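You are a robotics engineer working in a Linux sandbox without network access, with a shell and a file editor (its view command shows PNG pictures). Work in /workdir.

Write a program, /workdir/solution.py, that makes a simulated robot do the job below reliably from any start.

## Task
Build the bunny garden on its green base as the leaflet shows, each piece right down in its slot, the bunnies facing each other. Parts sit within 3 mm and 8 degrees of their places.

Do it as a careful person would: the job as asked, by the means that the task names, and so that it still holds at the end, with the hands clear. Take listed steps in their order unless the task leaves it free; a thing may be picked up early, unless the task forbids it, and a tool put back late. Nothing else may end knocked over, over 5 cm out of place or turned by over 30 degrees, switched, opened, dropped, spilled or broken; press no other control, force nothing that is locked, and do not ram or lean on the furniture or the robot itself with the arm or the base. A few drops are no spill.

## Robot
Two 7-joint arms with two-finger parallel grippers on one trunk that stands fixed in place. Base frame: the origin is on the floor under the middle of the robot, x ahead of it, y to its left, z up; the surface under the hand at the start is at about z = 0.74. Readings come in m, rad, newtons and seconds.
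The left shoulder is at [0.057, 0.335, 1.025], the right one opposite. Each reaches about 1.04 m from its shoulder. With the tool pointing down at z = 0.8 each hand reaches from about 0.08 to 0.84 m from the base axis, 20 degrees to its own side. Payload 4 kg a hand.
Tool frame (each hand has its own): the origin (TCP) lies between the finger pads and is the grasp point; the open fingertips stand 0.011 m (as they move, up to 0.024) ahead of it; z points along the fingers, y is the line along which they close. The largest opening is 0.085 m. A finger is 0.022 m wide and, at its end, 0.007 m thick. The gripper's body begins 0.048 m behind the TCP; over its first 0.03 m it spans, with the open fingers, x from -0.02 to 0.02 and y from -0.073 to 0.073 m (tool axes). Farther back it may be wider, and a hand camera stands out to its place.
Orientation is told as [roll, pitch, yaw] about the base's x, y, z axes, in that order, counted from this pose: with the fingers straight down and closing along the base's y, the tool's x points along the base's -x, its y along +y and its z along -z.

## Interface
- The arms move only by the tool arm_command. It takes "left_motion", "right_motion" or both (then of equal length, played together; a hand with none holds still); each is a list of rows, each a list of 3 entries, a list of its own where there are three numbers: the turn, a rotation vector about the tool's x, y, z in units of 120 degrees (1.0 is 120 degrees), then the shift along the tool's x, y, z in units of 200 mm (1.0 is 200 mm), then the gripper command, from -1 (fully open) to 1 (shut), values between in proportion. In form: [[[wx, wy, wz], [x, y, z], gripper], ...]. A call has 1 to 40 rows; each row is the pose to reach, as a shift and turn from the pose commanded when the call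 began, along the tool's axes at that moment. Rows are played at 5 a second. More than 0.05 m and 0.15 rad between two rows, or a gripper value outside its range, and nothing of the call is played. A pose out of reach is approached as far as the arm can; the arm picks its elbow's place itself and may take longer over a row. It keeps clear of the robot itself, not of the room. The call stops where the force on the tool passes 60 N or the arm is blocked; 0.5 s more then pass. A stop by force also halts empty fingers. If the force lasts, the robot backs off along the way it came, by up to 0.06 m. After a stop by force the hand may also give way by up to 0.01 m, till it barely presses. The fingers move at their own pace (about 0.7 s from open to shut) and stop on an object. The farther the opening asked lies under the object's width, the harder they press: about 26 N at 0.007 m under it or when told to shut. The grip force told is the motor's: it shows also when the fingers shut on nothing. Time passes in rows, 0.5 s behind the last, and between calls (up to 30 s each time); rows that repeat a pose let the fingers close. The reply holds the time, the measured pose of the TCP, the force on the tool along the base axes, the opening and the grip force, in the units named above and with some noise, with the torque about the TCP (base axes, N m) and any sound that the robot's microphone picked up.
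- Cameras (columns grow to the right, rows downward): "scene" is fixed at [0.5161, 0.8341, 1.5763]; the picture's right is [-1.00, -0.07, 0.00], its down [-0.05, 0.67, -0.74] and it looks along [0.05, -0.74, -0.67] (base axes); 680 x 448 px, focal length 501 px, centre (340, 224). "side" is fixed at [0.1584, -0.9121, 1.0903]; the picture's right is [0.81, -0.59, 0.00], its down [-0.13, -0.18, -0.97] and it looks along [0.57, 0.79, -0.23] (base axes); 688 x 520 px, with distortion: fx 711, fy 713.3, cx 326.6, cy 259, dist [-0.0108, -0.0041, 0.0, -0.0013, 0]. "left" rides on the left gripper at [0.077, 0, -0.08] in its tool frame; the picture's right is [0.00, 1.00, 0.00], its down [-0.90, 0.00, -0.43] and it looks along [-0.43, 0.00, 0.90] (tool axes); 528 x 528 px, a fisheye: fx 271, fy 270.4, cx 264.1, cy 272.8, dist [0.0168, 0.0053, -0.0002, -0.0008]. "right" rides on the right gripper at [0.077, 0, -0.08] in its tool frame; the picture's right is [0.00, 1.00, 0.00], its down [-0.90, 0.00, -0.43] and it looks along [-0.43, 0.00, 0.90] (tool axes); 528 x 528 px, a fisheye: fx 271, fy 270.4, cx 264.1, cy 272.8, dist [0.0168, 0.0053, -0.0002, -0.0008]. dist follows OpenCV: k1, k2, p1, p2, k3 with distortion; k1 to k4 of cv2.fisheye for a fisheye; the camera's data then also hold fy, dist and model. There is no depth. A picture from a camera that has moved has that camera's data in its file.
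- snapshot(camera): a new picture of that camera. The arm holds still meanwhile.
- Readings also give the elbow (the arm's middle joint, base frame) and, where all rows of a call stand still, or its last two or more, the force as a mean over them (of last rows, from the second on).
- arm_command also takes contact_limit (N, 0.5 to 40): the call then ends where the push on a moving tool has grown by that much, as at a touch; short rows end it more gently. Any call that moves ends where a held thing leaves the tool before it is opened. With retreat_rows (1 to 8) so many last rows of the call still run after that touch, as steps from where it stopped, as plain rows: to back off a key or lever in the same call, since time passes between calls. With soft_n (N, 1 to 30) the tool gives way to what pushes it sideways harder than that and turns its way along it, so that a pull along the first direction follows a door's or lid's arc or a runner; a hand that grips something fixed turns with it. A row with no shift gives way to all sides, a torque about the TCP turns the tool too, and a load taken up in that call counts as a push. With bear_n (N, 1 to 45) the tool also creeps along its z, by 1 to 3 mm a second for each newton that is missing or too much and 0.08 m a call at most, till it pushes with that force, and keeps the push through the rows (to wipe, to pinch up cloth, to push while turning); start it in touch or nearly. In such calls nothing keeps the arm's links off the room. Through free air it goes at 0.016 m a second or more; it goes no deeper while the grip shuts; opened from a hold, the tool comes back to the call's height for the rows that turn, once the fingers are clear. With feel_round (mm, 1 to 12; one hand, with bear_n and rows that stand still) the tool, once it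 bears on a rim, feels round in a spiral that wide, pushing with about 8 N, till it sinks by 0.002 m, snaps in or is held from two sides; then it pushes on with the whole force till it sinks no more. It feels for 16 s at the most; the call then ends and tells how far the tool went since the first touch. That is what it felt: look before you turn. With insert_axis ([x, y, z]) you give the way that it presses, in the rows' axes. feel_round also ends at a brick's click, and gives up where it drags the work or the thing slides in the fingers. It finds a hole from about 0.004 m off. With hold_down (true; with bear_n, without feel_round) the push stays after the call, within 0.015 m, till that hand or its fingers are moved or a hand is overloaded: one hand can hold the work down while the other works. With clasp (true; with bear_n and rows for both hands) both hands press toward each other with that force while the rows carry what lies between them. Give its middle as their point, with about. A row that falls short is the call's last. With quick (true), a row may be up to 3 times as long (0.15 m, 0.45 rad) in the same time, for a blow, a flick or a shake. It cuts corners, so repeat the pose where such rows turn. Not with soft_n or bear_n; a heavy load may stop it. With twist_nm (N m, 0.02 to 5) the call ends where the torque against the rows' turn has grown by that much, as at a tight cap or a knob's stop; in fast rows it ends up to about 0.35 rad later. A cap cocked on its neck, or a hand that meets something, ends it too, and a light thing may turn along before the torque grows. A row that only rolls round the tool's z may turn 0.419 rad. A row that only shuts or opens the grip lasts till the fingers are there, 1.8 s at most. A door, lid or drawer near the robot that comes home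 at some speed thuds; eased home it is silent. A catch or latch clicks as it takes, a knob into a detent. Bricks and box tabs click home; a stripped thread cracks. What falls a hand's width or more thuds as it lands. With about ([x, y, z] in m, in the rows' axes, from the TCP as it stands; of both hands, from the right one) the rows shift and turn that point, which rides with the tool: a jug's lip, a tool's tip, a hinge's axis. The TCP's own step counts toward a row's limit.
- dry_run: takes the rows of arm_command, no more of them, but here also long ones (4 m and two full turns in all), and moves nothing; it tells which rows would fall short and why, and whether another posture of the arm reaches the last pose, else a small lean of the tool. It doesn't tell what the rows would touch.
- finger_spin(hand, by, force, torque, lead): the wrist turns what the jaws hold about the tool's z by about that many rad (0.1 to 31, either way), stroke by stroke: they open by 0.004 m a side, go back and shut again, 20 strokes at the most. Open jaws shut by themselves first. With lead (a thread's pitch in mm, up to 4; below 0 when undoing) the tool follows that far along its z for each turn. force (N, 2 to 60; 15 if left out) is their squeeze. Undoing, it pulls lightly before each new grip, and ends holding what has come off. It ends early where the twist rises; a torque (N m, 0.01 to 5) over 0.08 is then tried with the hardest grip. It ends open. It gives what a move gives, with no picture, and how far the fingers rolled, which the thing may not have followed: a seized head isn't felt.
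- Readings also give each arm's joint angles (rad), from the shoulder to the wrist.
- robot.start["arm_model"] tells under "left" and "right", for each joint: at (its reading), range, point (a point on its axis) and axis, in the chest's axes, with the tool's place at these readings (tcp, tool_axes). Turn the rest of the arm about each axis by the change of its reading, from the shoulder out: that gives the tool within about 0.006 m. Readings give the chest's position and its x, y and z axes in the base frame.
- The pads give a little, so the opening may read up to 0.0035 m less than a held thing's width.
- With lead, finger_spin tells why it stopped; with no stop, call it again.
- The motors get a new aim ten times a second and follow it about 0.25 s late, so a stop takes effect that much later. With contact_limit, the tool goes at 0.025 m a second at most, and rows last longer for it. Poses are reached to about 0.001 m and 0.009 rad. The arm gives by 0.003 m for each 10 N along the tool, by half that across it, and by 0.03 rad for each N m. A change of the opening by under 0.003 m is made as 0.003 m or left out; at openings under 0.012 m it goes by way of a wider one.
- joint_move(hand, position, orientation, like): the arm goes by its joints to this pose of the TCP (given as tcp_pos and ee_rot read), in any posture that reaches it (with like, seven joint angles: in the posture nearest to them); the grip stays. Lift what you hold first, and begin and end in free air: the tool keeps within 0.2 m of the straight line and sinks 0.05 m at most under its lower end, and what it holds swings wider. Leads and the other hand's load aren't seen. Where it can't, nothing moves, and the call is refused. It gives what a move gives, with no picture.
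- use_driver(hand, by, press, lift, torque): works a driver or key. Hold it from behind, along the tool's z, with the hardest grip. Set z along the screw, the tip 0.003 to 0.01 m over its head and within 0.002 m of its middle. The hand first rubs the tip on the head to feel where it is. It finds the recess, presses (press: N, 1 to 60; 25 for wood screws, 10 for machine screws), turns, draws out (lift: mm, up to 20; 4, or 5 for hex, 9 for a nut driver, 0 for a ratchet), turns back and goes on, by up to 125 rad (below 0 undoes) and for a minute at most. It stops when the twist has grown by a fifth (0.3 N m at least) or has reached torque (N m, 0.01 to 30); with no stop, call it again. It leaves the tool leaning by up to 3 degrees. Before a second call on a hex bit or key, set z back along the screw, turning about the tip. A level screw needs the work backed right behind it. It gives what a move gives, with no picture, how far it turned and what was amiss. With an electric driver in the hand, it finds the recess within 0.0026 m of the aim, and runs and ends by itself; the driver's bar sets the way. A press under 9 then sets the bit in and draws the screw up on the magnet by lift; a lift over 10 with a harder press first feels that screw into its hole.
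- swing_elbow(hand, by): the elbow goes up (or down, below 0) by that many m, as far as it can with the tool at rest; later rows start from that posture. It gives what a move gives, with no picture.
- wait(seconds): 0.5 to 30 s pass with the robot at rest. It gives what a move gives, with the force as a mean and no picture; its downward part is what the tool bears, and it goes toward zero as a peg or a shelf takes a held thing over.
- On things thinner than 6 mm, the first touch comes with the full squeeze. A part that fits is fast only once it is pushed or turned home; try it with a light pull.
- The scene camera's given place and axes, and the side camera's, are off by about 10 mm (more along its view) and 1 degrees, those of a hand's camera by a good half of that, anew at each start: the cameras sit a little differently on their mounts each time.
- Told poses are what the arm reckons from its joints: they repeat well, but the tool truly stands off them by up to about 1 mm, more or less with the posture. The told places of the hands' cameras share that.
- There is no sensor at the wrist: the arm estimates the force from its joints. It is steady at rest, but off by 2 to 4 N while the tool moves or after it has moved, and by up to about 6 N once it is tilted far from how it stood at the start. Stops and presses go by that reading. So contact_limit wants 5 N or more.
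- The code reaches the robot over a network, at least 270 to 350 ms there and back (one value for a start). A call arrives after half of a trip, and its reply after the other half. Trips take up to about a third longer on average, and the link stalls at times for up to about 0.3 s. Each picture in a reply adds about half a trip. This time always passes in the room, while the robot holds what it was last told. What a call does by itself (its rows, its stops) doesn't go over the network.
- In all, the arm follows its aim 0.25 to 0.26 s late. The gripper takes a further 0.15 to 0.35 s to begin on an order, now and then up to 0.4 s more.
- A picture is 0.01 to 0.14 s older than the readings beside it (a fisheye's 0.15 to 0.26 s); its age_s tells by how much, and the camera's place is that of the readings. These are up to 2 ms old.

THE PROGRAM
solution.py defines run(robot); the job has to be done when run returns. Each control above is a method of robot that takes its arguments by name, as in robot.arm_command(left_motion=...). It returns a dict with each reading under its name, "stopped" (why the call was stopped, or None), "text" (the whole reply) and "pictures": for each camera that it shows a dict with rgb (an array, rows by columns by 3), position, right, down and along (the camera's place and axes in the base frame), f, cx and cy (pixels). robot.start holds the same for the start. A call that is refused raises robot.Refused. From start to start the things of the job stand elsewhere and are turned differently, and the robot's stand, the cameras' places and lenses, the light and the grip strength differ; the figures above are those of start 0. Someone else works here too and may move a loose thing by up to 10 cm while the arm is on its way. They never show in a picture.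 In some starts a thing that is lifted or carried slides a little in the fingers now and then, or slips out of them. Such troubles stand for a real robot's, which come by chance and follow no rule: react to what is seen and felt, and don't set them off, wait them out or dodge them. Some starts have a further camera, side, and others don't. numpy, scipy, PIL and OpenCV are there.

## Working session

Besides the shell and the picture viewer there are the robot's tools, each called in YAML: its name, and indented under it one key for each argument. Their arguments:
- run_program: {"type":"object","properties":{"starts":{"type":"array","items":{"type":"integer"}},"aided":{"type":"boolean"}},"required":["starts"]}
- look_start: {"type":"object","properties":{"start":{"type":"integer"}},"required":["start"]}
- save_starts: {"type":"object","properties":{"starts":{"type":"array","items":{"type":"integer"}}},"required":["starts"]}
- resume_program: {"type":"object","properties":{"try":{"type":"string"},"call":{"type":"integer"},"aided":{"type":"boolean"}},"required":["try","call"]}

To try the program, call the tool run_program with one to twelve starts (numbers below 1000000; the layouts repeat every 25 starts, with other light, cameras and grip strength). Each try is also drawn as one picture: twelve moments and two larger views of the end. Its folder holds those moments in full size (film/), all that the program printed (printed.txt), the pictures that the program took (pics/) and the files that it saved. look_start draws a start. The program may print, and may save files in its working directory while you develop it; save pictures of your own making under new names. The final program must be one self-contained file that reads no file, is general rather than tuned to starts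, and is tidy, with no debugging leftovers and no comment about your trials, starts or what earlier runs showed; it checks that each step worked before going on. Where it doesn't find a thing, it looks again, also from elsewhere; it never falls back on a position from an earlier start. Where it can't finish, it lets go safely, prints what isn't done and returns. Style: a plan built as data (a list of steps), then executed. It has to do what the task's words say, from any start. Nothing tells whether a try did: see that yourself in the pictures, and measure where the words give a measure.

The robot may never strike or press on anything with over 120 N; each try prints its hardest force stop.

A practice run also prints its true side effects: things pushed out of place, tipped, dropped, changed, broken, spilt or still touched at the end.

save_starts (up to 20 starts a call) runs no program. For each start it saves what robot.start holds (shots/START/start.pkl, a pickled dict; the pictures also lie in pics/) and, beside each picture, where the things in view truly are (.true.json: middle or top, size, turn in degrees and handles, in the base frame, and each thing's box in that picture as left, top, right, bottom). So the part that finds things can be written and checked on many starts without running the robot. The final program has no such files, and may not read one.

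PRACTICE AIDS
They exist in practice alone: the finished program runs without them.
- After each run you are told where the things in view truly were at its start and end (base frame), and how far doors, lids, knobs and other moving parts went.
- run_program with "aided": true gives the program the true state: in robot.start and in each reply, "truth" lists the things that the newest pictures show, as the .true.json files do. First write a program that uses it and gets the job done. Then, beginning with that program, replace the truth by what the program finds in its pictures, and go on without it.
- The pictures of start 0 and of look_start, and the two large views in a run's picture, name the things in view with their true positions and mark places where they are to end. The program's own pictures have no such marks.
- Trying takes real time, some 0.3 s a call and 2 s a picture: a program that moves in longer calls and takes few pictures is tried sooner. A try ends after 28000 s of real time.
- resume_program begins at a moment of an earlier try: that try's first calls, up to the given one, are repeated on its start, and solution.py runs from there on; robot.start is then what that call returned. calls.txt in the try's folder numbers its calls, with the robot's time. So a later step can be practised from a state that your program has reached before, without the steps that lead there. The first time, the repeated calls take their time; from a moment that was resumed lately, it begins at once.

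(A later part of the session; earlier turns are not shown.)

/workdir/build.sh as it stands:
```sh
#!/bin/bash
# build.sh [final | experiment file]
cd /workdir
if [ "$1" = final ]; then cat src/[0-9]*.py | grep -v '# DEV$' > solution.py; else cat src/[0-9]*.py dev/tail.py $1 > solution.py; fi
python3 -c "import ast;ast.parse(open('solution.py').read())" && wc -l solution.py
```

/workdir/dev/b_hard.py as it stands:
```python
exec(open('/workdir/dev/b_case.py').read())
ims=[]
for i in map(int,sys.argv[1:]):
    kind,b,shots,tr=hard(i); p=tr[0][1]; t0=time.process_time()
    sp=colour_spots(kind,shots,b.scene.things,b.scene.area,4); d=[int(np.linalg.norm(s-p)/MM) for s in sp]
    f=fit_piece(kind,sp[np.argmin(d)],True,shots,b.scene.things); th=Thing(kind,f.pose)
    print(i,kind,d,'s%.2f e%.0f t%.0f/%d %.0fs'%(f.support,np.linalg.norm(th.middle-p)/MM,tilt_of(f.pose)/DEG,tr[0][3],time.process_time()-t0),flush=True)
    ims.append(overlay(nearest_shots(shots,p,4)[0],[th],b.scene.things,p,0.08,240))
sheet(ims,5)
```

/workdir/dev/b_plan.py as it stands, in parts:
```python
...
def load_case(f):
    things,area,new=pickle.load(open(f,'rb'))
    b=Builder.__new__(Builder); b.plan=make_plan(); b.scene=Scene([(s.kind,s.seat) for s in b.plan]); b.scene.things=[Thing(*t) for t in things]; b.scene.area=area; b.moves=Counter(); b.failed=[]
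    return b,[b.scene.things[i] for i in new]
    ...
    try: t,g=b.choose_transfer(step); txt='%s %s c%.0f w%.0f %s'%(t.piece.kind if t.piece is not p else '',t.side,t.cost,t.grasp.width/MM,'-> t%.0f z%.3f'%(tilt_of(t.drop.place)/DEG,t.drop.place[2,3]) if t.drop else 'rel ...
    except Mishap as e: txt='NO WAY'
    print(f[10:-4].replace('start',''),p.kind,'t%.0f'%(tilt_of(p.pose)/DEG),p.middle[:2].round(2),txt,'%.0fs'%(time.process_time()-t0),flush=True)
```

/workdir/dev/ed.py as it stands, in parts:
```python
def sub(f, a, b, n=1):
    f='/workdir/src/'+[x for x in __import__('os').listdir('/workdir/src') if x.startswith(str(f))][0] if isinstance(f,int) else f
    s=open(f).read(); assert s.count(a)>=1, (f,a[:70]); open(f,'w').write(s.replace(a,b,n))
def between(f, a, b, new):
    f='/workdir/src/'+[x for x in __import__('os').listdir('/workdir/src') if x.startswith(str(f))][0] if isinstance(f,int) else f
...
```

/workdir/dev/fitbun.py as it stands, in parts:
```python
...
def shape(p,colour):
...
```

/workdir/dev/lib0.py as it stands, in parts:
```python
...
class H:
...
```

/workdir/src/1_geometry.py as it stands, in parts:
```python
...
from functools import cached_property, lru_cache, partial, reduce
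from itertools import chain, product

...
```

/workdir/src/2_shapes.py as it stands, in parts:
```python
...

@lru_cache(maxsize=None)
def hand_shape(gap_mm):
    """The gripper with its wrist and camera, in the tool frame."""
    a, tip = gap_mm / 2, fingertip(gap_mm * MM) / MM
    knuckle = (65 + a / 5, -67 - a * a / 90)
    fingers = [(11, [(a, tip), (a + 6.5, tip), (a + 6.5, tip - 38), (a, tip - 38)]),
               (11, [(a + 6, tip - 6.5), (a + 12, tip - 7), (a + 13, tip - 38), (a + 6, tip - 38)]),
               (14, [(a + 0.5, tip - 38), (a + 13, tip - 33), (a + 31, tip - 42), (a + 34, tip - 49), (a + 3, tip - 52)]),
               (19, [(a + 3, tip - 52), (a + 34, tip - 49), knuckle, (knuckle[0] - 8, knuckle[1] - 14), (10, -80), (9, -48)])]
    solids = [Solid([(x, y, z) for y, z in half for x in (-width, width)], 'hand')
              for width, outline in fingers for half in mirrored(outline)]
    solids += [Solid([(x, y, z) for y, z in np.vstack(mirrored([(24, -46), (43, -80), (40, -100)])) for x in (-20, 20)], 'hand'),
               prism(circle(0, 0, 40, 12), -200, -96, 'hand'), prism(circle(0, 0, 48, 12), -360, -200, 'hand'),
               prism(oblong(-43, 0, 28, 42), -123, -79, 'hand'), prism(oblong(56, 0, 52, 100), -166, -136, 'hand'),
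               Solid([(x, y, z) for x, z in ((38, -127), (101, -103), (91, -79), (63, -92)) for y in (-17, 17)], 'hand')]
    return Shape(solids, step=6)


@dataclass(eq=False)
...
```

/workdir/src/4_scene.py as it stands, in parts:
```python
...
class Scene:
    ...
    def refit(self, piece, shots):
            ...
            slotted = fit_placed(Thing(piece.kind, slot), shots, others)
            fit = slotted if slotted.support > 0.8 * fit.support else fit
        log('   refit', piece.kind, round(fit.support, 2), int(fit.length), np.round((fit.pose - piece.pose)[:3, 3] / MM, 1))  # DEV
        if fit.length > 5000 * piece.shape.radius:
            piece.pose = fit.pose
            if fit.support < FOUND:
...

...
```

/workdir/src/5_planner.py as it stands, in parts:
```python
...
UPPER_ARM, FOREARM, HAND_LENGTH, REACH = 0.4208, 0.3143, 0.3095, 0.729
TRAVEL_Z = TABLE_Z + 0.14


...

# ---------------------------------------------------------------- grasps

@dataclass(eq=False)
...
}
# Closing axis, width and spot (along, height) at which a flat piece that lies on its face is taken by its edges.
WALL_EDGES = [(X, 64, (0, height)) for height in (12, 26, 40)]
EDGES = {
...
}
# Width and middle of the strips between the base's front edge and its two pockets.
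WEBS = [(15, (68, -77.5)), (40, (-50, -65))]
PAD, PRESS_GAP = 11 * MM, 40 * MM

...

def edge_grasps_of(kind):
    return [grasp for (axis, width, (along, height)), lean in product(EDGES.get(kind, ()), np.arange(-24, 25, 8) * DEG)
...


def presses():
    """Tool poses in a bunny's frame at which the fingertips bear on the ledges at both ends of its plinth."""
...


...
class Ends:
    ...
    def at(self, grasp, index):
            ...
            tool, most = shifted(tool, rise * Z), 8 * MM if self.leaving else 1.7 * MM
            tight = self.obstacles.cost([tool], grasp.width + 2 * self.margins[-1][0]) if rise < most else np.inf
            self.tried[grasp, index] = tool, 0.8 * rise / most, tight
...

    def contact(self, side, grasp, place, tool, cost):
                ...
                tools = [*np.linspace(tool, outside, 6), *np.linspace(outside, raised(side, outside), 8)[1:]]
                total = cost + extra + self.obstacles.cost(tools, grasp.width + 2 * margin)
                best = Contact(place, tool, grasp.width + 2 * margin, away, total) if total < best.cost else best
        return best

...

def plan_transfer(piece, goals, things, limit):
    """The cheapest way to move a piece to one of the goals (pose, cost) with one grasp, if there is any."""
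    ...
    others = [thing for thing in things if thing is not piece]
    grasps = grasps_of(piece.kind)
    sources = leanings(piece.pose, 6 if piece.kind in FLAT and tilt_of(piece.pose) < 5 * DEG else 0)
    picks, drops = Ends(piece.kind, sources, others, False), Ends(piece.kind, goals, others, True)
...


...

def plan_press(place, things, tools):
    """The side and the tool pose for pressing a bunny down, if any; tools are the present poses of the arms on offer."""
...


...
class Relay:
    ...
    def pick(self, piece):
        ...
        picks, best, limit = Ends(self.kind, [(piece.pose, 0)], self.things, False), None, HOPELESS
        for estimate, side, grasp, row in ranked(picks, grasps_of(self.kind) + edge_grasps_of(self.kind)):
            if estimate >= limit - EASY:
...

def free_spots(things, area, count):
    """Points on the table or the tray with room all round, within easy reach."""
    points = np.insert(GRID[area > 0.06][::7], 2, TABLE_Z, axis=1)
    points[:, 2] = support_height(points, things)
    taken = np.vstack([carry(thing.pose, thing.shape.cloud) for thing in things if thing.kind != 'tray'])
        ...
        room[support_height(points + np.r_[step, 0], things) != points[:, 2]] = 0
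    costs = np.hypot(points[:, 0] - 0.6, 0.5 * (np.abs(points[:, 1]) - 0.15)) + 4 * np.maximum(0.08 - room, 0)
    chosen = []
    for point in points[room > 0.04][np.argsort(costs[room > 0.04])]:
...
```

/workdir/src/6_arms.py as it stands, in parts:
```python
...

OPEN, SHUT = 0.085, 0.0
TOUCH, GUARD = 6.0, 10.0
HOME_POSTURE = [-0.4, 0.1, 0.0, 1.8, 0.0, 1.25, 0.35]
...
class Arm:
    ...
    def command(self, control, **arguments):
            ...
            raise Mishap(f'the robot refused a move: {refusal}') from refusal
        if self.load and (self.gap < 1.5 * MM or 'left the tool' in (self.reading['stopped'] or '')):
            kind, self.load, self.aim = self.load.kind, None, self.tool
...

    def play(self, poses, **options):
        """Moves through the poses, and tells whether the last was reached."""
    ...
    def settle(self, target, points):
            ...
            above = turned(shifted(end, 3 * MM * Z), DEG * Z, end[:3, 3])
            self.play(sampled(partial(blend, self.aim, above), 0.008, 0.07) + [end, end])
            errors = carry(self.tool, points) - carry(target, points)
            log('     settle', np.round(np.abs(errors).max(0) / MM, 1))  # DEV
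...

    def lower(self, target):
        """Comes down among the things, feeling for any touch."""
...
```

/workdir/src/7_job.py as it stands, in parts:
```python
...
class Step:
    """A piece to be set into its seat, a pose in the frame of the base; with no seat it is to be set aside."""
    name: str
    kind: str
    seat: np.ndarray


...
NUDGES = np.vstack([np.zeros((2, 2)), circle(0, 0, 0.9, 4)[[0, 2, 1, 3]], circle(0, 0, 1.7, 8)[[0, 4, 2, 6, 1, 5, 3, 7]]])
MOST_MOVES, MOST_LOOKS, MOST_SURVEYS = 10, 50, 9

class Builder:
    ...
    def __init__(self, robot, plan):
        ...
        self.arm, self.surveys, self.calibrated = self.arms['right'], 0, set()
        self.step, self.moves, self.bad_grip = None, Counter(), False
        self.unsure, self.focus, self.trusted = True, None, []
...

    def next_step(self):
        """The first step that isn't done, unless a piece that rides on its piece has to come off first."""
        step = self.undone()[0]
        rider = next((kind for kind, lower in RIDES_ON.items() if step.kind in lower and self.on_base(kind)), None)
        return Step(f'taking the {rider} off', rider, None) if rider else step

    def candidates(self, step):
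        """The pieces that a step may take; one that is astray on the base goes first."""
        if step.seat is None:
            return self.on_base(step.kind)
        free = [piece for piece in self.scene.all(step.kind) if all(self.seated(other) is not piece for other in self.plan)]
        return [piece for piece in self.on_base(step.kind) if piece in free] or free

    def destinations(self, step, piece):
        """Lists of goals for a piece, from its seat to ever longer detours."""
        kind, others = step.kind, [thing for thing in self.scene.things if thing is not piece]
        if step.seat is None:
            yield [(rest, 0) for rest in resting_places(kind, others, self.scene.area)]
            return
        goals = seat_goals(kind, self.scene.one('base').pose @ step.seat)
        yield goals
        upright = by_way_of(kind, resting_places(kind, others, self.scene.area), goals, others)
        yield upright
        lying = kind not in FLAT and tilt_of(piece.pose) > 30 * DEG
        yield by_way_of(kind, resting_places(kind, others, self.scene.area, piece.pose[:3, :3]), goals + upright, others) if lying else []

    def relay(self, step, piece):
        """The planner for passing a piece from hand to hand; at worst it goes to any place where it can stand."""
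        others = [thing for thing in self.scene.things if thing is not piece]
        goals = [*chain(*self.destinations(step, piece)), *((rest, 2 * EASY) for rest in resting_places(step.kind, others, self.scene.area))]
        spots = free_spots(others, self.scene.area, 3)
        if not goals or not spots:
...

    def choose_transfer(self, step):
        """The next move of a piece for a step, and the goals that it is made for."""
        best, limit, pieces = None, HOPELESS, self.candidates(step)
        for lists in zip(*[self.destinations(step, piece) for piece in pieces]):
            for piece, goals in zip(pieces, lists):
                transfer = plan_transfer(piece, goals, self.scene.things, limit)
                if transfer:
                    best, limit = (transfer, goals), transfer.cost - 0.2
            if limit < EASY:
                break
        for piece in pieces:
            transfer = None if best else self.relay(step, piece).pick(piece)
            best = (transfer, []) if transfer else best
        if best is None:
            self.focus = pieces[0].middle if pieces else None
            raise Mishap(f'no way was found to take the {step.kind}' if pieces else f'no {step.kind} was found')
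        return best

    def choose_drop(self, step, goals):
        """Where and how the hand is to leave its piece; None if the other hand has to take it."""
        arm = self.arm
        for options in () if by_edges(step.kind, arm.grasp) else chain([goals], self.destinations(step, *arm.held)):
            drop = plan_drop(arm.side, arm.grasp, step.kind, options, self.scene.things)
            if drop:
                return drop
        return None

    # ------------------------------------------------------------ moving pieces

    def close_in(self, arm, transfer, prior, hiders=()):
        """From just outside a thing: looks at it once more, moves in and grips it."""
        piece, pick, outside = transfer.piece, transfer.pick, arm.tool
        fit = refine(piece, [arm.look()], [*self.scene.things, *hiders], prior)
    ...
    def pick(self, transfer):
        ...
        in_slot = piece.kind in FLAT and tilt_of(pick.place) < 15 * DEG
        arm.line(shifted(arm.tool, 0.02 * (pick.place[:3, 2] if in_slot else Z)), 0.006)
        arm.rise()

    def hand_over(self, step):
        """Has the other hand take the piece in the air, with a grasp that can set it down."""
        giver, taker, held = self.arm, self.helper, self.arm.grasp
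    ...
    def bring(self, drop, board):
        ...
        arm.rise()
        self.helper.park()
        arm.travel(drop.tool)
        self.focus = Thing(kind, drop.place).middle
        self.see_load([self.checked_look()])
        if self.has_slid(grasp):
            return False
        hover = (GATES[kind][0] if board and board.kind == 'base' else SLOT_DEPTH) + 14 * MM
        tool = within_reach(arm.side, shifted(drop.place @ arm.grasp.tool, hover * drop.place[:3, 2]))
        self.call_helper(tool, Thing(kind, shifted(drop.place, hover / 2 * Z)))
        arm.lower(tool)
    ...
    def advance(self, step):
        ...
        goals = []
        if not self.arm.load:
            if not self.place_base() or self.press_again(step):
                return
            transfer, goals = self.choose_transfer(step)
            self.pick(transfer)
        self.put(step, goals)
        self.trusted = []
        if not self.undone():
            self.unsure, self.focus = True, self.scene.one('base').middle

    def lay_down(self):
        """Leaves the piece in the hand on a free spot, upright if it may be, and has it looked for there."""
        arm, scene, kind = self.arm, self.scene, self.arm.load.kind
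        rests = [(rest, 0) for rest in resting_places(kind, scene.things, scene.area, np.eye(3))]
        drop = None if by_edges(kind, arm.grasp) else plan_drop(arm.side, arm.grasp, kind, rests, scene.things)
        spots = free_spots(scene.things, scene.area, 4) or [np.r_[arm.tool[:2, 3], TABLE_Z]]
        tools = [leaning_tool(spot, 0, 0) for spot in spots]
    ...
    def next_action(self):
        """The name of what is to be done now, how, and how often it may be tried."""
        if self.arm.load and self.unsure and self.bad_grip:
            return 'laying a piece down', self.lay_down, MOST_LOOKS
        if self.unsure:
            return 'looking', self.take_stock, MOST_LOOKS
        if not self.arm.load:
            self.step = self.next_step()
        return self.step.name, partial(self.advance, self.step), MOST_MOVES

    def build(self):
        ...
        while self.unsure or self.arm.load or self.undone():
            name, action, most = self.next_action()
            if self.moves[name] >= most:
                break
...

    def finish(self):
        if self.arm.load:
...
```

```bash
cd /workdir && cat > /tmp/e.py <<'E'
exec(open('/workdir/dev/ed.py').read())
# --- low carrying
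sub(5,'''# ---------------------------------------------------------------- grasps
''','''def cells_of(points):
    return tuple(np.clip(np.round((points[:, :2] - GRID[0, 0]) / CELL), 0, np.array(GRID.shape[:2]) - 1).astype(int).T)


def low_way(side, start, end, load, things, extra):
    """Poses from over the start to over the end at which a hand and its load pass just clear of the things."""
    points = np.vstack([carry(thing.pose, thing.shape.cloud) for thing in things])
    relief = np.full(GRID.shape[:2], TABLE_Z)
    np.maximum.at(relief, cells_of(points), points[:, 2])
    relief = ndimage.maximum_filter(relief, 11) + CARRY_CLEARANCE
    body = np.vstack([hand_shape(50).wires, hand_shape(6).wires, carry(load.pose, load.shape.wires)])
    first = raised(side, start, load)
    way = [first, *sampled(crossing(side, first, raised(side, end, load), load), 0.018, 0.12)]
    spare = np.array([(points[:, 2] - relief[cells_of(points)]).min() for points in (carry(tool, body) for tool in way)])
    spare = ndimage.minimum_filter1d(np.maximum(spare, 0), 3) - extra
    spare[0] = min(spare[0], first[2, 3] - start[2, 3])
    steps = np.arange(len(way))
    spare = (spare + 0.02 * np.abs(steps - steps[:, None])).min(1)
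    return [within_reach(side, shifted(tool, -height * Z)) for tool, height in zip(way, spare)]


# ---------------------------------------------------------------- grasps
''')
sub(5,"TRAVEL_Z = TABLE_Z + 0.14\n","TRAVEL_Z, CARRY_CLEARANCE = TABLE_Z + 0.14, 0.025\n")
sub(6,'''    def lower(self''','''    def carry_over(self, target, things, extra=0.0):
        """Takes the load to over the target, no higher than the things on the way ask for."""
        way = low_way(self.side, self.aim, target, self.load, things, extra)
        if not self.play(sampled(partial(blend, self.aim, way[0]), 0.02, 0.07) + way[1:]):
            self.travel(target)

    def lower(self''')
between(6,"        if self.load and (self.gap < 1.5","    def play(","""        if self.load and (abs(self.gap - self.width) > 4 * MM or 'left the tool' in (self.reading['stopped'] or '')):
            load, self.load, self.aim = self.load, None, self.tool
            self.grip(SHUT)
            self.load, self.width = load if self.gap > 1.5 * MM else None, self.gap
            raise Mishap(f'the {load.kind} {"turned in" if self.load else "slipped out of"} the fingers')

""")
sub(6,"""            self.play(sampled(partial(blend, self.aim, above), 0.008, 0.07) + [end, end])
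""","""            if not self.play(sampled(partial(blend, self.aim, above), 0.008, 0.07) + [end, end]):
                raise Mishap('a hand met something on its way down')
""")
sub(7,"""        arm.line(shifted(arm.tool, 0.02 * (pick.place[:3, 2] if in_slot else Z)), 0.006)
        arm.rise()
""","""        arm.line(shifted(arm.tool, 0.02 * (pick.place[:3, 2] if in_slot else Z)), 0.006)
""")
between(7,"        arm.rise()\n        self.helper.park()\n        arm.travel(drop.tool)","        self.call_helper(","""        self.helper.park()
        arm.carry_over(drop.tool, self.scene.things)
        self.focus = Thing(kind, drop.place).middle
        self.see_load([self.checked_look()])
        if self.has_slid(grasp):
            return False
        hover = (GATES[kind][0] if board and board.kind == 'base' else SLOT_DEPTH) + 14 * MM
        tool = within_reach(arm.side, shifted(drop.place @ arm.grasp.tool, hover * (drop.place[:3, 2] if board else Z)))
""")
sub(7,"""        arm.rise()
        self.helper.park()
        arm.travel(tool)
""","""        self.helper.park()
        arm.carry_over(tool, scene.things, STAND_OFF)
""")
# --- spare grasps
sub(5,"WALL_EDGES = [(X, 64, (0, height)) for height in (12, 26, 40)]","WALL_EDGES = [(X, 64, (0, height)) for height in (12, 26, 40)] + [(Z, 80, (0, 40))]")
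sub(5,"# Width and middle of the strips","""# Closing axis, width, spots and cost of the grips by which a piece that lies awkwardly is taken from any side.
BUNNY_SPARES = [(X, 44, [(0, y, 6) for y in (0, -5, 5)], 0), (Y, 28, [(x, 0, 6) for x in (0, -12, 12)], 0),
                (Y, 23, [(1, 0, 20)], 2), (Z, 41, [(-13, 0, 20.5)], 3),
                (Z, 12, [(x, y, 6) for x in (-19.5, 19.5) for y in (-7, 0, 7)], 3)]
SPARES = {
    'black bunny': BUNNY_SPARES, 'beige bunny': BUNNY_SPARES,
    'carrot': [(Z, 58.5, [(0, 0, 29.2)], 2), (Y, 10, [(0, 0, 4)], 3)], 'egg': [(Z, 45.7, [(0, 0, 22.8)], 2)],
    'roof': [(Y, 66, [(0, 0, 6), (-25, 0, -20), (25, 0, -20)], 1)],
}
# Width and middle of the strips""")
between(5,"def edge_grasps_of","def presses",'''@lru_cache(maxsize=None)
def spare_grasps_of(kind):
    """The grasps that only serve to get a piece out of an awkward place."""
    grasps = []
    for (axis, width, (along, height)), lean in product(EDGES.get(kind, ()), np.arange(-24, 25, 8) * DEG):
        cost = 1 + 20 * lean ** 2 + (0.03 * height if axis is X else 1.2 - 0.028 * abs(along)) + 4 * (width > 75)
        grasps += pinches(np.array([along, 2.4, height]) * MM - PAD * abs(np.sin(lean)) * Y, spin(axis * lean) @ Y, axis, width, cost)
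    for axis, width, places, cost in SPARES.get(kind, ()):
        for spot, turn, depth, aside in product(places, np.arange(0, 360, 15) * DEG, (14, 9, 4), (0, -7, 7)):
            ahead = spin(axis * turn) @ np.roll(axis, 1)
            pair = pinches((spot + depth * ahead + aside * np.cross(axis, ahead)) * MM, ahead, axis, width,
                           cost + 0.015 * (14 - depth) ** 2 + 0.1 * abs(aside))
            points = carry(inverse(pair[0].tool), SHAPES[kind].cloud)
            grasps += pair if all(hand_shape(round(width + gap)).nearest(points, 2 * MM) > MM for gap in (3, 12)) else []
    return grasps


''')
sub(5,"grasps_of(self.kind) + edge_grasps_of(self.kind)","grasps_of(self.kind) + spare_grasps_of(self.kind)")
sub(5,"""                total = cost + extra + self.obstacles.cost(tools, grasp.width + 2 * margin)
                best = Contact(place, tool, grasp.width + 2 * margin, away, total) if total < best.cost else best
""","""                opening = min(grasp.width + 2 * margin, OPEN)
                total = cost + extra + self.obstacles.cost(tools, opening)
                best = Contact(place, tool, opening, away, total) if total < best.cost else best
""")
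sub(5,"self.obstacles.cost([tool], grasp.width + 2 * self.margins[-1][0])","self.obstacles.cost([tool], min(grasp.width + 2 * self.margins[-1][0], OPEN))")
sub(6,"OPEN, SHUT = 0.085, 0.0\n","")
sub(5,"PAD, PRESS_GAP = 11 * MM, 40 * MM","PAD, PRESS_GAP, OPEN, SHUT = 11 * MM, 40 * MM, 85 * MM, 0.0")
sub(5,"def plan_transfer(piece, goals, things, limit):","def plan_transfer(piece, grasps, goals, things, limit):")
sub(5,"""    grasps = grasps_of(piece.kind)
    sources""","    sources")
sub(5,"""    points = np.insert(GRID[area > 0.06][::7], 2, TABLE_Z, axis=1)
""","""    points, inside = np.insert(GRID[area > 0.06][::7], 2, TABLE_Z, axis=1), area[area > 0.06][::7]
""")
sub(5,"""0.15)) + 4 * np.maximum(0.08 - room, 0)
""","""0.15))
    costs += 4 * np.maximum(0.08 - room, 0) + np.maximum(0.14 - inside, 0)
""")
E
python3 /tmp/e.py; grep -n "def wall_shape" -A10 src/2_shapes.py
```

```text
139:def wall_shape(colour):
140-    return Shape([board(np.vstack(mirrored([(30.5, 0), (32, 1.5), (32, 52), (0, 80)])), colour)])
141-
142-
143-def fence_shape():
144-    picket = np.vstack(mirrored([(7, 10), (7, 48.5), (0, 58)]))
145-    outlines = [oblong(0, 9, 98, 18), oblong(0, 38, 96, 8)] + [picket + (x, 0) for x in range(-42, 43, 21)]
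146-    return Shape([board(outline, 'white') for outline in outlines])
147-
148-
149-def tree_shape(colour, foot, joint):
```

```bash
cd /workdir && cat > /tmp/e.py <<'E'
exec(open('/workdir/dev/ed.py').read())
sub(7,'''with no seat it is to be set aside."""
    name: str
    kind: str
    seat: np.ndarray
''','''with no seat, the one near a point is set aside."""
    name: str
    kind: str
    seat: np.ndarray
    near: np.ndarray = None


def aside(piece):
    return Step(f'setting the {piece.kind} aside', piece.kind, None, piece.middle)
''')
sub(7,"MOST_MOVES, MOST_LOOKS, MOST_SURVEYS = 10, 50, 9","MOST_MOVES, MOST_LOOKS, MOST_SURVEYS = 12, 70, 9")
sub(7,"self.step, self.moves, self.bad_grip = None, Counter(), False","self.step, self.errands, self.moves, self.bad_grip = None, [], Counter(), False")
between(7,"    def next_step(self):","    def relay(self",'''    def next_step(self):
        """The first step that isn't done and may still be tried, unless a piece has to be set aside first."""
        self.errands = [errand for errand in self.errands if self.moves[errand.name] < MOST_MOVES and self.candidates(errand)]
        undone = self.undone()
        for step in self.errands + undone:
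            riders = [aside(rider) for kind, lower in RIDES_ON.items() if step.kind in lower for rider in self.on_base(kind)]
            unsupported = step in undone and any(other.kind in RIDES_ON.get(step.kind, ()) for other in undone)
            if not unsupported and all(self.moves[task.name] < MOST_MOVES for task in [*riders, step]):
                return riders[0] if riders else step
        return None

    def candidates(self, step):
        """The pieces that a step may take; one that is astray on the base goes first."""
        if step.seat is None:
            return [piece for piece in self.scene.all(step.kind) if np.linalg.norm(piece.middle - step.near) < 0.015]
        free = [piece for piece in self.scene.all(step.kind) if all(self.seated(other) is not piece for other in self.plan)]
        return [piece for piece in self.on_base(step.kind) if piece in free] or free

    def destinations(self, step, piece):
        """Lists of goals for a piece: its seat, places where it can stand meanwhile, and places where it can lie."""
        kind, others = step.kind, [thing for thing in self.scene.things if thing is not piece]
        goals = [] if step.seat is None else seat_goals(kind, self.scene.one('base').pose @ step.seat)
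        yield goals
        rests = resting_places(kind, others, self.scene.area)
        upright = by_way_of(kind, rests, goals, others) if goals else [(rest, 0) for rest in rests]
        yield upright
        lying = kind not in FLAT and tilt_of(piece.pose) > 30 * DEG
        rests = resting_places(kind, others, self.scene.area, piece.pose[:3, :3]) if lying else []
        yield upright + [(rest, DETOUR + cost / 2) for rest, cost in by_way_of(kind, rests, goals + upright, others)]

''')
between(7,"    def choose_transfer(self","    # ------------------------------------------------------------ moving pieces",'''    def choose_transfer(self, step):
        """The next move of a piece for a step, and the goals that it is made for."""
        best, limit, pieces = None, HOPELESS, self.candidates(step)
        if not pieces:
            raise Mishap(f'no {step.kind} was found')
        for stage, lists in enumerate(zip(*[self.destinations(step, piece) for piece in pieces])):
            grasps = grasps_of(step.kind) + (spare_grasps_of(step.kind) if stage == 2 and step.kind not in FLAT else [])
            for piece, goals in zip(pieces, lists):
                transfer = plan_transfer(piece, grasps, goals, self.scene.things, limit)
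                if transfer:
                    best, limit = (transfer, goals), transfer.cost - 0.2
            if limit < EASY * (1 + 1.3 * stage):
                break
        for piece in pieces:
            transfer = None if best else self.relay(step, piece).pick(piece)
            best = (transfer, []) if transfer else best
        if best is None:
            self.focus, hindering = pieces[0].middle, in_the_way(pieces[0], self.scene.things)
            self.errands = [aside(piece) for piece in hindering + pieces[:1]] if hindering else []
            raise Mishap(f'no way was found to take the {step.kind}')
        return best

    def choose_drop(self, step, goals):
        """Where and how the hand is to leave its piece; None if the other hand has to take it."""
        arm = self.arm
        for options in () if by_edges(step.kind, arm.grasp) else chain([goals], islice(self.destinations(step, *arm.held), 2)):
            drop = plan_drop(arm.side, arm.grasp, step.kind, options, self.scene.things)
            if drop:
                return drop
        return None

''')
sub(1,"from itertools import chain, product","from itertools import chain, islice, product")
sub(5,"def plan_press(",'''def in_the_way(piece, things):
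    """The fewest neighbours that have to go before the fingers can get at a piece."""
    def within_grasp(removed):
        ends = Ends(piece.kind, [(piece.pose, 0)], [thing for thing in things if thing not in (piece, *removed)], False)
        return cheapest(ends, grasps_of(piece.kind) + spare_grasps_of(piece.kind), EASY, EASY)

    removed = [thing for thing in things if thing.kind not in FIXTURES and 0 < np.linalg.norm(thing.middle - piece.middle) < 0.13]
    if not within_grasp(removed):
        return []
    for thing in sorted(removed, key=lambda thing: -thing.shape.radius):
        fewer = [other for other in removed if other is not thing]
        removed = fewer if within_grasp(fewer) else removed
    return removed


def plan_press(''')
between(7,"        if not self.arm.load:\n            self.step = self.next_step()","    def finish(",'''        if not self.arm.load:
            self.step = self.next_step()
        return self.step.name, partial(self.advance, self.step), MOST_LOOKS

    def build(self):
        """Works through the steps, and goes back to any that came undone."""
        for arm in [*self.arms.values()] * 2:
            if apart(arm.aim, arm.home)[0] > 0.02:
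                self.attempt('getting ready', arm.unwind)
        while self.unsure or self.arm.load or self.next_step():
            name, action, most = self.next_action()
            if self.moves[name] >= most:
                break
            self.attempt(name, action)

''')
sub(7,"self.lay_down, MOST_LOOKS","self.lay_down"); sub(7,"self.take_stock, MOST_LOOKS","self.take_stock"); sub(7,"partial(self.advance, self.step), MOST_LOOKS","partial(self.advance, self.step)")
sub(7,"name, action, most = self.next_action()\n            if self.moves[name] >= most:","name, action = self.next_action()\n            if self.moves[name] >= MOST_LOOKS:")
sub(7,"The name of what is to be done now, how, and how often it may be tried.","The name of what is to be done now, and how.")
sub(4,"""            fit = slotted if slotted.support > 0.8 * fit.support else fit
""","""            fit = slotted if slotted.support > 0.8 * fit.support else fit
            if fit.support > FOUND and piece.kind not in BUNNIES and apart(slot, piece.pose)[0] < apart(slot, fit.pose)[0] < 4.5 * MM:
                fit.pose[:3, 3] = (fit.pose + piece.pose)[:3, 3] / 2
""")
E
python3 /tmp/e.py; sed -i "s/b.failed=\[\]/b.errands=[]/" dev/b_plan.py dev/b_drop.py; sed -i "s/txt='NO WAY'/txt='NO WAY '+str([e.kind for e in b.errands])/" dev/b_plan.py; python3 dev/b_plan.py $(for f in 017_start6_764 017_start10_595 018_start1_269 018_start14_242 017_start20_666 017_start8_889 017_start7_86 017_start10_706 017_start8_628; do echo /tmp/case_$f.pkl; done)
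```

```text
017_6_764 beige bunny t104 [ 0.61 -0.21]  right c10 w44 -> t103 z0.756 10s
017_10_595 black bunny t105 [ 0.7 -0.2]  right c13 w44 -> t103 z0.756 9s
018_1_269 beige bunny t95 [ 0.64 -0.22]  right c15 w12 -> t103 z0.756 6s
018_14_242 black bunny t103 [ 0.63 -0.03]  left c10 w44 -> t103 z0.756 5s
017_20_666 beige bunny t95 [0.59 0.01]  left c8 w44 -> t103 z0.756 6s
017_8_889 carrot t89 [ 0.58 -0.02]  left c15 w10 -> t90 z0.749 31s
017_7_86 window t90 [0.59 0.15] NO WAY [] 1s
017_10_706 beige bunny t102 [ 0.64 -0.33]  right c9 w44 -> t103 z0.756 5s
017_8_628 beige bunny t102 [ 0.49 -0.2 ]  left c11 w44 -> t0 z0.740 2s
```

```bash
cd /workdir && cat > /tmp/a.py <<'E'
__name__='x'
exec(open('/workdir/dev/b_plan.py').read())
b,(p,*_)=load_case(f'/tmp/case_017_start7_86.pkl'); others=[t for t in b.scene.things if t is not p]
e=Ends(p.kind,[(p.pose,0)],others,False); print(p.pose)
for est,side,g,row in ranked(e,spare_grasps_of(p.kind)):
    if g.width>0.07 and est<9:
        i=np.argmin(row); print(side,round(est,1),np.round(e.at(g,i)[1:],1), e.best(side,g,row,99) and e.best(side,g,row,99).cost)
M=metas('017_start7'); c=[c for c in M if c>86][1]
sheet([overlay(shot_of(M[c]),[p],b.scene.things,p.middle,0.1,400)],1)
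E
python3 /tmp/a.py | head -12
```

```text
[[ 0.667  0.005  0.745  0.564]
 [ 0.745  0.001 -0.667  0.172]
 [-0.004  1.    -0.003  0.743]
 [ 0.     0.     0.     1.   ]]
left 6.2 [9.4 inf] None
left 6.2 [9.4 inf] None
right 6.6 [9.4 inf] None
left 6.6 [ 8. inf] None
left 6.6 [9.4 inf] None
left 6.7 [9.4 inf] None
left 6.7 [ 8. inf] None
right 6.9 [9.4 inf] None
```

View /workdir/view/a.png

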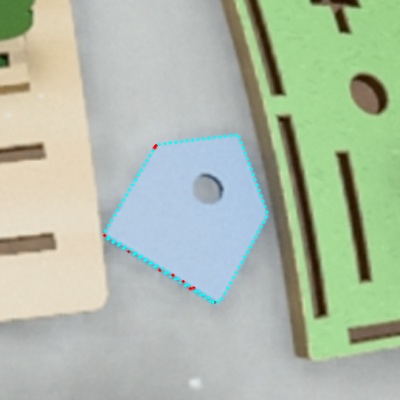

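```bash
cd /workdir && cat > /tmp/e.py <<'E'
exec(open('/workdir/dev/ed.py').read())
between(5,"# Closing axis, width and spot (along","# Closing axis, width, spots and cost",'''# Closing axis, width, spot (along, height) and cost of the grips by the edges of a flat piece that lies on its face.
WALL_EDGES = [(X, 64, (0, height), 0.04 * abs(height - 12)) for height in range(0, 53, 4)] + [(Z, 80, (0, 40), 5)]
WALL_EDGES += [(unit(np.array([28 * side, 0, 32])), 80.3, (side * 0.5, 26.3), 5) for side in (-1, 1)]
CROWN_EDGES = [(X, 69, (0, height), 2) for height in (62, 68, 74, 80)]
EDGES = {
    'door': WALL_EDGES, 'window': WALL_EDGES,
    'green tree': [(X, 40, (0, 4), 0), (X, 24, (0, 32), 3), *CROWN_EDGES],
    'pink tree': [(X, 30, (0, 4), 0), (X, 24, (0, 32), 3), *CROWN_EDGES],
    'fence': [(Z, 58, (along, 29), 1.2 - 0.028 * abs(along)) for along in np.arange(-42, 43, 10.5)],
}
''')
sub(5,"""    for (axis, width, (along, height)), lean in product(EDGES.get(kind, ()), np.arange(-24, 25, 8) * DEG):
        cost = 1 + 20 * lean ** 2 + (0.03 * height if axis is X else 1.2 - 0.028 * abs(along)) + 4 * (width > 75)
        grasps += pinches(np.array([along, 2.4, height]) * MM - PAD * abs(np.sin(lean)) * Y, spin(axis * lean) @ Y, axis, width, cost)
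""","""    for (axis, width, (along, height), cost), lean in product(EDGES.get(kind, ()), np.arange(-24, 25, 8) * DEG):
        tip = np.array([along, 2.4, height]) * MM - PAD * abs(np.sin(lean)) * Y
        grasps += pinches(tip, spin(axis * lean) @ Y, axis, width, 1 + cost + 20 * lean ** 2)
""")
E
python3 /tmp/e.py; python3 dev/b_plan.py /tmp/case_017_start7_86.pkl /tmp/case_018_start6_416.pkl /tmp/case_017_start10_206.pkl
```

```text
017_7_86 window t90 [0.59 0.15]  left c7 w64 relay 2s
018_6_416 fence t90 [0.65 0.26]  left c6 w58 relay 3s
017_10_206 pink tree t88 [ 0.63 -0.02]  left c6 w69 relay 1s
```

```bash
cd /workdir && cat > dev/x_drop.py <<'E'


MOST_LOOKS, MOST_SURVEYS = 200, 14
def print(*a): pass
def run(robot):
    start_log(robot)
    rng = np.random.default_rng(int(abs(robot.start['left_tcp_pos'][0]) * 1e4) + int(time.time()) % 1000)
    b = Builder(robot, make_plan()); left, dropped = [None], Counter()
    pick, play = Builder.pick, Arm.play
    def picked(self, t):
        k = t.piece.kind; chance = 0.9 if k in BUNNIES else 0.4 if k == 'fence' else 0.25 if k == 'carrot' else 0.4
        left[0] = int(rng.integers(3, 36)) if dropped[self.step.name] < 1 + (k in BUNNIES) and rng.random() < chance else None
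        dropped[self.step.name] += 1; pick(self, t)
    def played(self, poses, **k):
        if self.load and left[0] is not None:
            if len(poses) >= left[0] and len(poses) < 41:
                n, left[0] = left[0], None
                kind, z, at = self.load.kind, lowest_point(poses[n - 1], self.load), poses[n - 1][:2, 3]; self.load = None
                part = poses[:n + 1] + [poses[:n + 1][-1]] * 3; rows = self.rows(part[:40])
                for row in rows[self.side + '_motion'][max(n - 3, 0):]: row[2] = 1 - 2 * (self.width + 5 * MM) / OPEN
                self.reading = robot.arm_command(**rows, **k); self.aim = self.tool; play(self, [self.aim] * 2)
                log('DROPPED', kind, np.round(at, 3), 'from %.0f' % ((z - TABLE_Z) / MM), 'gap', round(self.gap / MM, 1))
                if self.gap > 2 * MM: self.grip(self.gap + 0.012)
                raise Mishap(f'the {kind} was dropped')
            left[0] = max(left[0] - len(poses), 1)
        return play(self, poses, **k)
    Builder.pick, Arm.play = picked, played
    b.build()
    b.finish()
    log('GIVEUP', [s.name for s in b.undone()])
E
cat > dev/ev.sh <<'E'
#!/bin/bash
for r in "$@"; do echo "== $r"; grep "DROPPED\|GIVEUP\|MISHAP\|HANDOVER\|Error" /workdir/runs/$r/log.txt | grep -v "was dropped" | sed 's/HANDOVER.*/HANDOVER/;s/ gap 0.0//;s/MISHAP/!/;s/ \[.*\] from/ from/' | cut -c1-130 | uniq -f2 -c | awk '{n=$1; $1=""; $3=""; printf "%s%s;", $0, (n>1?" x"n:"")} END{print ""}' | tr -s ' '; done
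E
chmod +x dev/ev.sh; ./build.sh dev/x_drop.py
```

```text
2562 solution.py
```

run_program:
  starts: [16,17,18,19,21,22]
  aided: true

```text
start 16: the program ran to its end; ended at 2253 s after 1063 calls; force stops 0; side effects: gd carrot4 on the floor; picture: runs/019_start16/film.png
truly, at the start (base frame, m): garden base middle [0.681, -0.03, 0.75], turned -79.0 degrees; picket fence middle [0.608, 0.305, 0.771], turned -84.0 degrees; picket fence middle [0.652, 0.309, 0.771], turned -84.0 degrees; picket fence middle [0.696, 0.314, 0.771], turned -84.0 degrees; picket fence middle [0.74, 0.318, 0.771], turned -84.0 degrees; hutch door wall middle [0.621, 0.172, 0.782], turned -84.0 degrees; hutch window wall middle [0.665, 0.176, 0.782], turned -84.0 degrees; hutch roof middle [0.817, -0.398, 0.771], turned 9.0 degrees; green tree half middle [0.709, 0.18, 0.799], turned -84.0 degrees; pink tree half middle [0.753, 0.184, 0.799], turned -84.0 degrees; wooden carrot middle [0.658, -0.237, 0.772], turned -84.0 degrees; wooden carrot middle [0.611, -0.216, 0.769], turned 10.0 degrees; wooden carrot middle [0.657, -0.196, 0.769], turned 159.0 degrees; wooden carrot middle [0.624, -0.262, 0.769], turned -110.0 degrees; black garden bunny middle [0.717, -0.251, 0.775], turned -84.0 degrees; beige garden bunny middle [0.792, -0.193, 0.775], turned -162.0 degrees
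truly, at the end (base frame, m): garden base middle [0.68, -0.031, 0.75], turned -79.0 degrees; picket fence middle [0.745, 0.038, 0.779], turned -79.0 degrees; picket fence middle [0.765, -0.071, 0.779], turned -79.0 degrees; picket fence middle [0.671, 0.086, 0.779], turned 11.0 degrees; picket fence middle [0.713, -0.142, 0.779], turned 11.0 degrees; hutch door wall middle [0.671, 0.027, 0.79], turned -79.0 degrees; hutch window wall middle [0.717, 0.036, 0.79], turned -79.0 degrees; hutch roof middle [0.695, 0.032, 0.822], turned 101.0 degrees; green tree half middle [0.717, -0.087, 0.807], turned -79.0 degrees; pink tree half middle [0.718, -0.087, 0.807], turned 11.0 degrees; wooden carrot middle [0.607, 0.013, 0.78], turned -99.0 degrees; wooden carrot middle [0.6, 0.046, 0.78], turned 100.0 degrees; wooden carrot middle [0.613, -0.019, 0.78], turned 133.0 degrees; wooden carrot middle [0.367, -0.236, 0.009], turned -92.0 degrees; black garden bunny middle [0.643, 0.013, 0.776], turned 101.0 degrees; beige garden bunny middle [0.64, -0.107, 0.776], turned -80.0 degrees

start 17: the program ran to its end; ended at 2730 s after 1216 calls; force stops 0; side effects: none; picture: runs/019_start17/film.png
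truly, at the start (base frame, m): garden base middle [0.614, -0.01, 0.75], turned 3.0 degrees; picket fence middle [0.561, 0.349, 0.771], turned -89.0 degrees; picket fence middle [0.605, 0.35, 0.771], turned -89.0 degrees; picket fence middle [0.649, 0.351, 0.771], turned -89.0 degrees; picket fence middle [0.693, 0.352, 0.771], turned -89.0 degrees; hutch door wall middle [0.564, 0.215, 0.782], turned -89.0 degrees; hutch window wall middle [0.608, 0.216, 0.782], turned -89.0 degrees; hutch roof middle [0.685, -0.349, 0.771], turned 91.0 degrees; green tree half middle [0.652, 0.217, 0.799], turned -89.0 degrees; pink tree half middle [0.696, 0.218, 0.799], turned -89.0 degrees; wooden carrot middle [0.486, -0.139, 0.769], turned 0.0 degrees; wooden carrot middle [0.751, -0.381, 0.769], turned -28.0 degrees; wooden carrot middle [0.531, -0.282, 0.769], turned 141.0 degrees; wooden carrot middle [0.623, -0.15, 0.769], turned -39.0 degrees; black garden bunny middle [0.579, -0.209, 0.775], turned 63.0 degrees; beige garden bunny middle [0.685, -0.176, 0.775], turned 41.0 degrees
truly, at the end (base frame, m): garden base middle [0.614, -0.01, 0.75], turned 3.0 degrees; picket fence middle [0.498, -0.003, 0.779], turned -87.0 degrees; picket fence middle [0.556, 0.064, 0.779], turned 3.0 degrees; picket fence middle [0.665, 0.069, 0.779], turned 3.0 degrees; picket fence middle [0.73, 0.008, 0.779], turned -88.0 degrees; hutch door wall middle [0.556, -0.011, 0.79], turned 3.0 degrees; hutch window wall middle [0.554, 0.035, 0.79], turned -177.0 degrees; hutch roof middle [0.555, 0.012, 0.822], turned -177.0 degrees; green tree half middle [0.675, 0.02, 0.807], turned 3.0 degrees; pink tree half middle [0.675, 0.019, 0.807], turned -87.0 degrees; wooden carrot middle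 [0.528, -0.078, 0.78], turned 48.0 degrees; wooden carrot middle [0.627, -0.073, 0.78], turned 3.0 degrees; wooden carrot middle [0.593, -0.075, 0.78], turned 137.0 degrees; wooden carrot middle [0.56, -0.077, 0.78], turned 33.0 degrees; black garden bunny middle [0.565, -0.041, 0.776], turned -177.0 degrees; beige garden bunny middle [0.685, -0.06, 0.776], turned 3.0 degrees

start 18: the program ran to its end; ended at 1805 s after 849 calls; force stops 0; side effects: none; picture: runs/019_start18/film.png
truly, at the start (base frame, m): garden base middle [0.619, -0.102, 0.75], turned 92.0 degrees; picket fence middle [0.605, 0.241, 0.771], turned -93.0 degrees; picket fence middle [0.649, 0.239, 0.771], turned -93.0 degrees; picket fence middle [0.693, 0.237, 0.771], turned -93.0 degrees; picket fence middle [0.737, 0.235, 0.771], turned -93.0 degrees; hutch door wall middle [0.599, 0.107, 0.782], turned -93.0 degrees; hutch window wall middle [0.643, 0.105, 0.782], turned -93.0 degrees; hutch roof middle [0.678, -0.509, 0.773], turned -3.0 degrees; green tree half middle [0.687, 0.103, 0.799], turned -93.0 degrees; pink tree half middle [0.731, 0.101, 0.799], turned -93.0 degrees; wooden carrot middle [0.652, -0.264, 0.769], turned -176.0 degrees; wooden carrot middle [0.756, -0.353, 0.769], turned -68.0 degrees; wooden carrot middle [0.529, -0.45, 0.769], turned 87.0 degrees; wooden carrot middle [0.533, -0.392, 0.769], turned -159.0 degrees; black garden bunny middle [0.59, -0.289, 0.775], turned 146.0 degrees; beige garden bunny middle [0.698, -0.328, 0.775], turned -93.0 degrees
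truly, at the end (base frame, m): garden base middle [0.619, -0.102, 0.75], turned 92.0 degrees; picket fence middle [0.546, -0.159, 0.779], turned -88.0 degrees; picket fence middle [0.542, -0.049, 0.779], turned -88.0 degrees; picket fence middle [0.612, -0.218, 0.779], turned 2.0 degrees; picket fence middle [0.603, 0.014, 0.779], turned -178.0 degrees; hutch door wall middle [0.62, -0.159, 0.79], turned -88.0 degrees; hutch window wall middle [0.574, -0.161, 0.79], turned -88.0 degrees; hutch roof middle [0.597, -0.16, 0.822], turned 92.0 degrees; green tree half middle [0.591, -0.041, 0.807], turned -88.0 degrees; pink tree half middle [0.59, -0.041, 0.807], turned -178.0 degrees; wooden carrot middle [0.683, -0.09, 0.78], turned -142.0 degrees; wooden carrot middle [0.687, -0.189, 0.78], turned -72.0 degrees; wooden carrot middle [0.684, -0.123, 0.78], turned 104.0 degrees; wooden carrot middle [0.685, -0.156, 0.78], turned -7.0 degrees; black garden bunny middle [0.65, -0.151, 0.776], turned -88.0 degrees; beige garden bunny middle [0.67, -0.031, 0.776], turned 92.0 degrees

start 19: the program ran to its end; ended at 1865 s after 806 calls; force stops 0; side effects: none; picture: runs/019_start19/film.png
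truly, at the start (base frame, m): garden base middle [0.606, -0.028, 0.75], turned -162.0 degrees; picket fence middle [0.573, 0.333, 0.771], turned -91.0 degrees; picket fence middle [0.617, 0.332, 0.771], turned -91.0 degrees; picket fence middle [0.661, 0.331, 0.771], turned -91.0 degrees; picket fence middle [0.705, 0.331, 0.771], turned -91.0 degrees; hutch door wall middle [0.571, 0.199, 0.782], turned -91.0 degrees; hutch window wall middle [0.615, 0.198, 0.782], turned -91.0 degrees; hutch roof middle [0.725, -0.336, 0.771], turned 169.0 degrees; green tree half middle [0.659, 0.197, 0.799], turned -91.0 degrees; pink tree half middle [0.703, 0.196, 0.799], turned -91.0 degrees; wooden carrot middle [0.561, -0.211, 0.772], turned -91.0 degrees; wooden carrot middle [0.544, -0.244, 0.758], turned 112.0 degrees; wooden carrot middle [0.737, -0.231, 0.769], turned -178.0 degrees; wooden carrot middle [0.559, -0.361, 0.772], turned -91.0 degrees; black garden bunny middle [0.618, -0.219, 0.775], turned 31.0 degrees; beige garden bunny middle [0.64, -0.3, 0.775], turned -108.0 degrees
truly, at the end (base frame, m): garden base middle [0.606, -0.028, 0.75], turned -162.0 degrees; picket fence middle [0.681, -0.084, 0.779], turned 18.0 degrees; picket fence middle [0.577, -0.118, 0.779], turned 18.0 degrees; picket fence middle [0.72, -0.005, 0.779], turned -72.0 degrees; picket fence middle [0.499, -0.075, 0.779], turned -72.0 degrees; hutch door wall middle [0.662, -0.012, 0.79], turned 18.0 degrees; hutch window wall middle [0.676, -0.056, 0.79], turned -162.0 degrees; hutch roof middle [0.669, -0.035, 0.822], turned -162.0 degrees; green tree half middle [0.555, -0.072, 0.807], turned 18.0 degrees; pink tree half middle [0.555, -0.072, 0.807], turned -72.0 degrees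; wooden carrot middle [0.609, 0.04, 0.78], turned -75.0 degrees; wooden carrot middle [0.579, 0.03, 0.78], turned 121.0 degrees; wooden carrot middle [0.672, 0.06, 0.78], turned -172.0 degrees; wooden carrot middle [0.641, 0.05, 0.779], turned -9.0 degrees; black garden bunny middle [0.645, 0.014, 0.776], turned 18.0 degrees; beige garden bunny middle [0.525, 0.002, 0.776], turned -161.0 degrees

start 21: the program ran to its end; ended at 1532 s after 728 calls; force stops 0; side effects: none; picture: runs/019_start21/film.png
truly, at the start (base frame, m): garden base middle [0.645, 0.006, 0.75], turned -81.0 degrees; picket fence middle [0.556, 0.343, 0.771], turned -84.0 degrees; picket fence middle [0.599, 0.347, 0.771], turned -84.0 degrees; picket fence middle [0.643, 0.352, 0.771], turned -84.0 degrees; picket fence middle [0.687, 0.357, 0.771], turned -84.0 degrees; hutch door wall middle [0.57, 0.209, 0.782], turned -84.0 degrees; hutch window wall middle [0.614, 0.214, 0.782], turned -84.0 degrees; hutch roof middle [0.772, -0.367, 0.772], turned -137.0 degrees; green tree half middle [0.658, 0.219, 0.799], turned -84.0 degrees; pink tree half middle [0.701, 0.224, 0.799], turned -84.0 degrees; wooden carrot middle [0.602, -0.207, 0.772], turned -83.0 degrees; wooden carrot middle [0.54, -0.208, 0.769], turned -97.0 degrees; wooden carrot middle [0.655, -0.157, 0.769], turned -154.0 degrees; wooden carrot middle [0.64, -0.402, 0.769], turned 57.0 degrees; black garden bunny middle [0.69, -0.236, 0.775], turned 49.0 degrees; beige garden bunny middle [0.759, -0.255, 0.775], turned 132.0 degrees
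truly, at the end (base frame, m): garden base middle [0.645, 0.006, 0.75], turned -81.0 degrees; picket fence middle [0.711, 0.072, 0.779], turned -81.0 degrees; picket fence middle [0.728, -0.036, 0.779], turned -81.0 degrees; picket fence middle [0.638, 0.122, 0.779], turned 9.0 degrees; picket fence middle [0.675, -0.106, 0.779], turned 9.0 degrees; hutch door wall middle [0.637, 0.064, 0.79], turned -81.0 degrees; hutch window wall middle [0.683, 0.071, 0.79], turned -81.0 degrees; hutch roof middle [0.662, 0.068, 0.822], turned -81.0 degrees; green tree half middle [0.681, -0.052, 0.807], turned -81.0 degrees; pink tree half middle [0.681, -0.051, 0.807], turned 9.0 degrees; wooden carrot middle [0.578, 0.019, 0.78], turned -61.0 degrees; wooden carrot middle [0.583, -0.013, 0.78], turned 80.0 degrees; wooden carrot middle [0.572, 0.052, 0.779], turned 69.0 degrees; wooden carrot middle [0.567, 0.085, 0.78], turned 117.0 degrees; black garden bunny middle [0.609, 0.051, 0.776], turned 100.0 degrees; beige garden bunny middle [0.602, -0.069, 0.776], turned -81.0 degrees

start 22: the program ran to its end; ended at 2332 s after 913 calls; force stops 0; side effects: none; picture: runs/019_start22/film.png
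truly, at the start (base frame, m): garden base middle [0.681, -0.017, 0.75], turned -90.0 degrees; picket fence middle [0.604, 0.345, 0.771], turned -91.0 degrees; picket fence middle [0.648, 0.344, 0.771], turned -91.0 degrees; picket fence middle [0.692, 0.343, 0.771], turned -91.0 degrees; picket fence middle [0.736, 0.343, 0.771], turned -91.0 degrees; hutch door wall middle [0.602, 0.211, 0.782], turned -91.0 degrees; hutch window wall middle [0.646, 0.21, 0.782], turned -91.0 degrees; hutch roof middle [0.715, -0.327, 0.776], turned -91.0 degrees; green tree half middle [0.69, 0.209, 0.799], turned -91.0 degrees; pink tree half middle [0.734, 0.209, 0.799], turned -91.0 degrees; wooden carrot middle [0.763, -0.246, 0.769], turned -57.0 degrees; wooden carrot middle [0.739, -0.399, 0.769], turned 95.0 degrees; wooden carrot middle [0.545, -0.378, 0.769], turned -22.0 degrees; wooden carrot middle [0.549, -0.301, 0.769], turned 19.0 degrees; black garden bunny middle [0.601, -0.278, 0.775], turned 10.0 degrees; beige garden bunny middle [0.71, -0.22, 0.775], turned -91.0 degrees
truly, at the end (base frame, m): garden base middle [0.681, -0.017, 0.75], turned -90.0 degrees; picket fence middle [0.757, 0.039, 0.779], turned 90.0 degrees; picket fence middle [0.758, -0.071, 0.779], turned -90.0 degrees; picket fence middle [0.692, 0.099, 0.779], turned 1.0 degrees; picket fence middle [0.694, -0.132, 0.779], turned 0.0 degrees; hutch door wall middle [0.683, 0.041, 0.79], turned -90.0 degrees; hutch window wall middle [0.729, 0.041, 0.79], turned -90.0 degrees; hutch roof middle [0.707, 0.041, 0.822], turned -90.0 degrees; green tree half middle [0.708, -0.079, 0.807], turned -89.0 degrees; pink tree half middle [0.708, -0.079, 0.807], turned 0.0 degrees; wooden carrot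 middle [0.617, 0.006, 0.78], turned -16.0 degrees; wooden carrot middle [0.616, 0.073, 0.78], turned 30.0 degrees; wooden carrot middle [0.617, 0.04, 0.78], turned -124.0 degrees; wooden carrot middle [0.618, -0.027, 0.78], turned 110.0 degrees; black garden bunny middle [0.639, 0.009, 0.773], turned 150.0 degrees; beige garden bunny middle [0.628, -0.085, 0.776], turned -89.0 degrees
```

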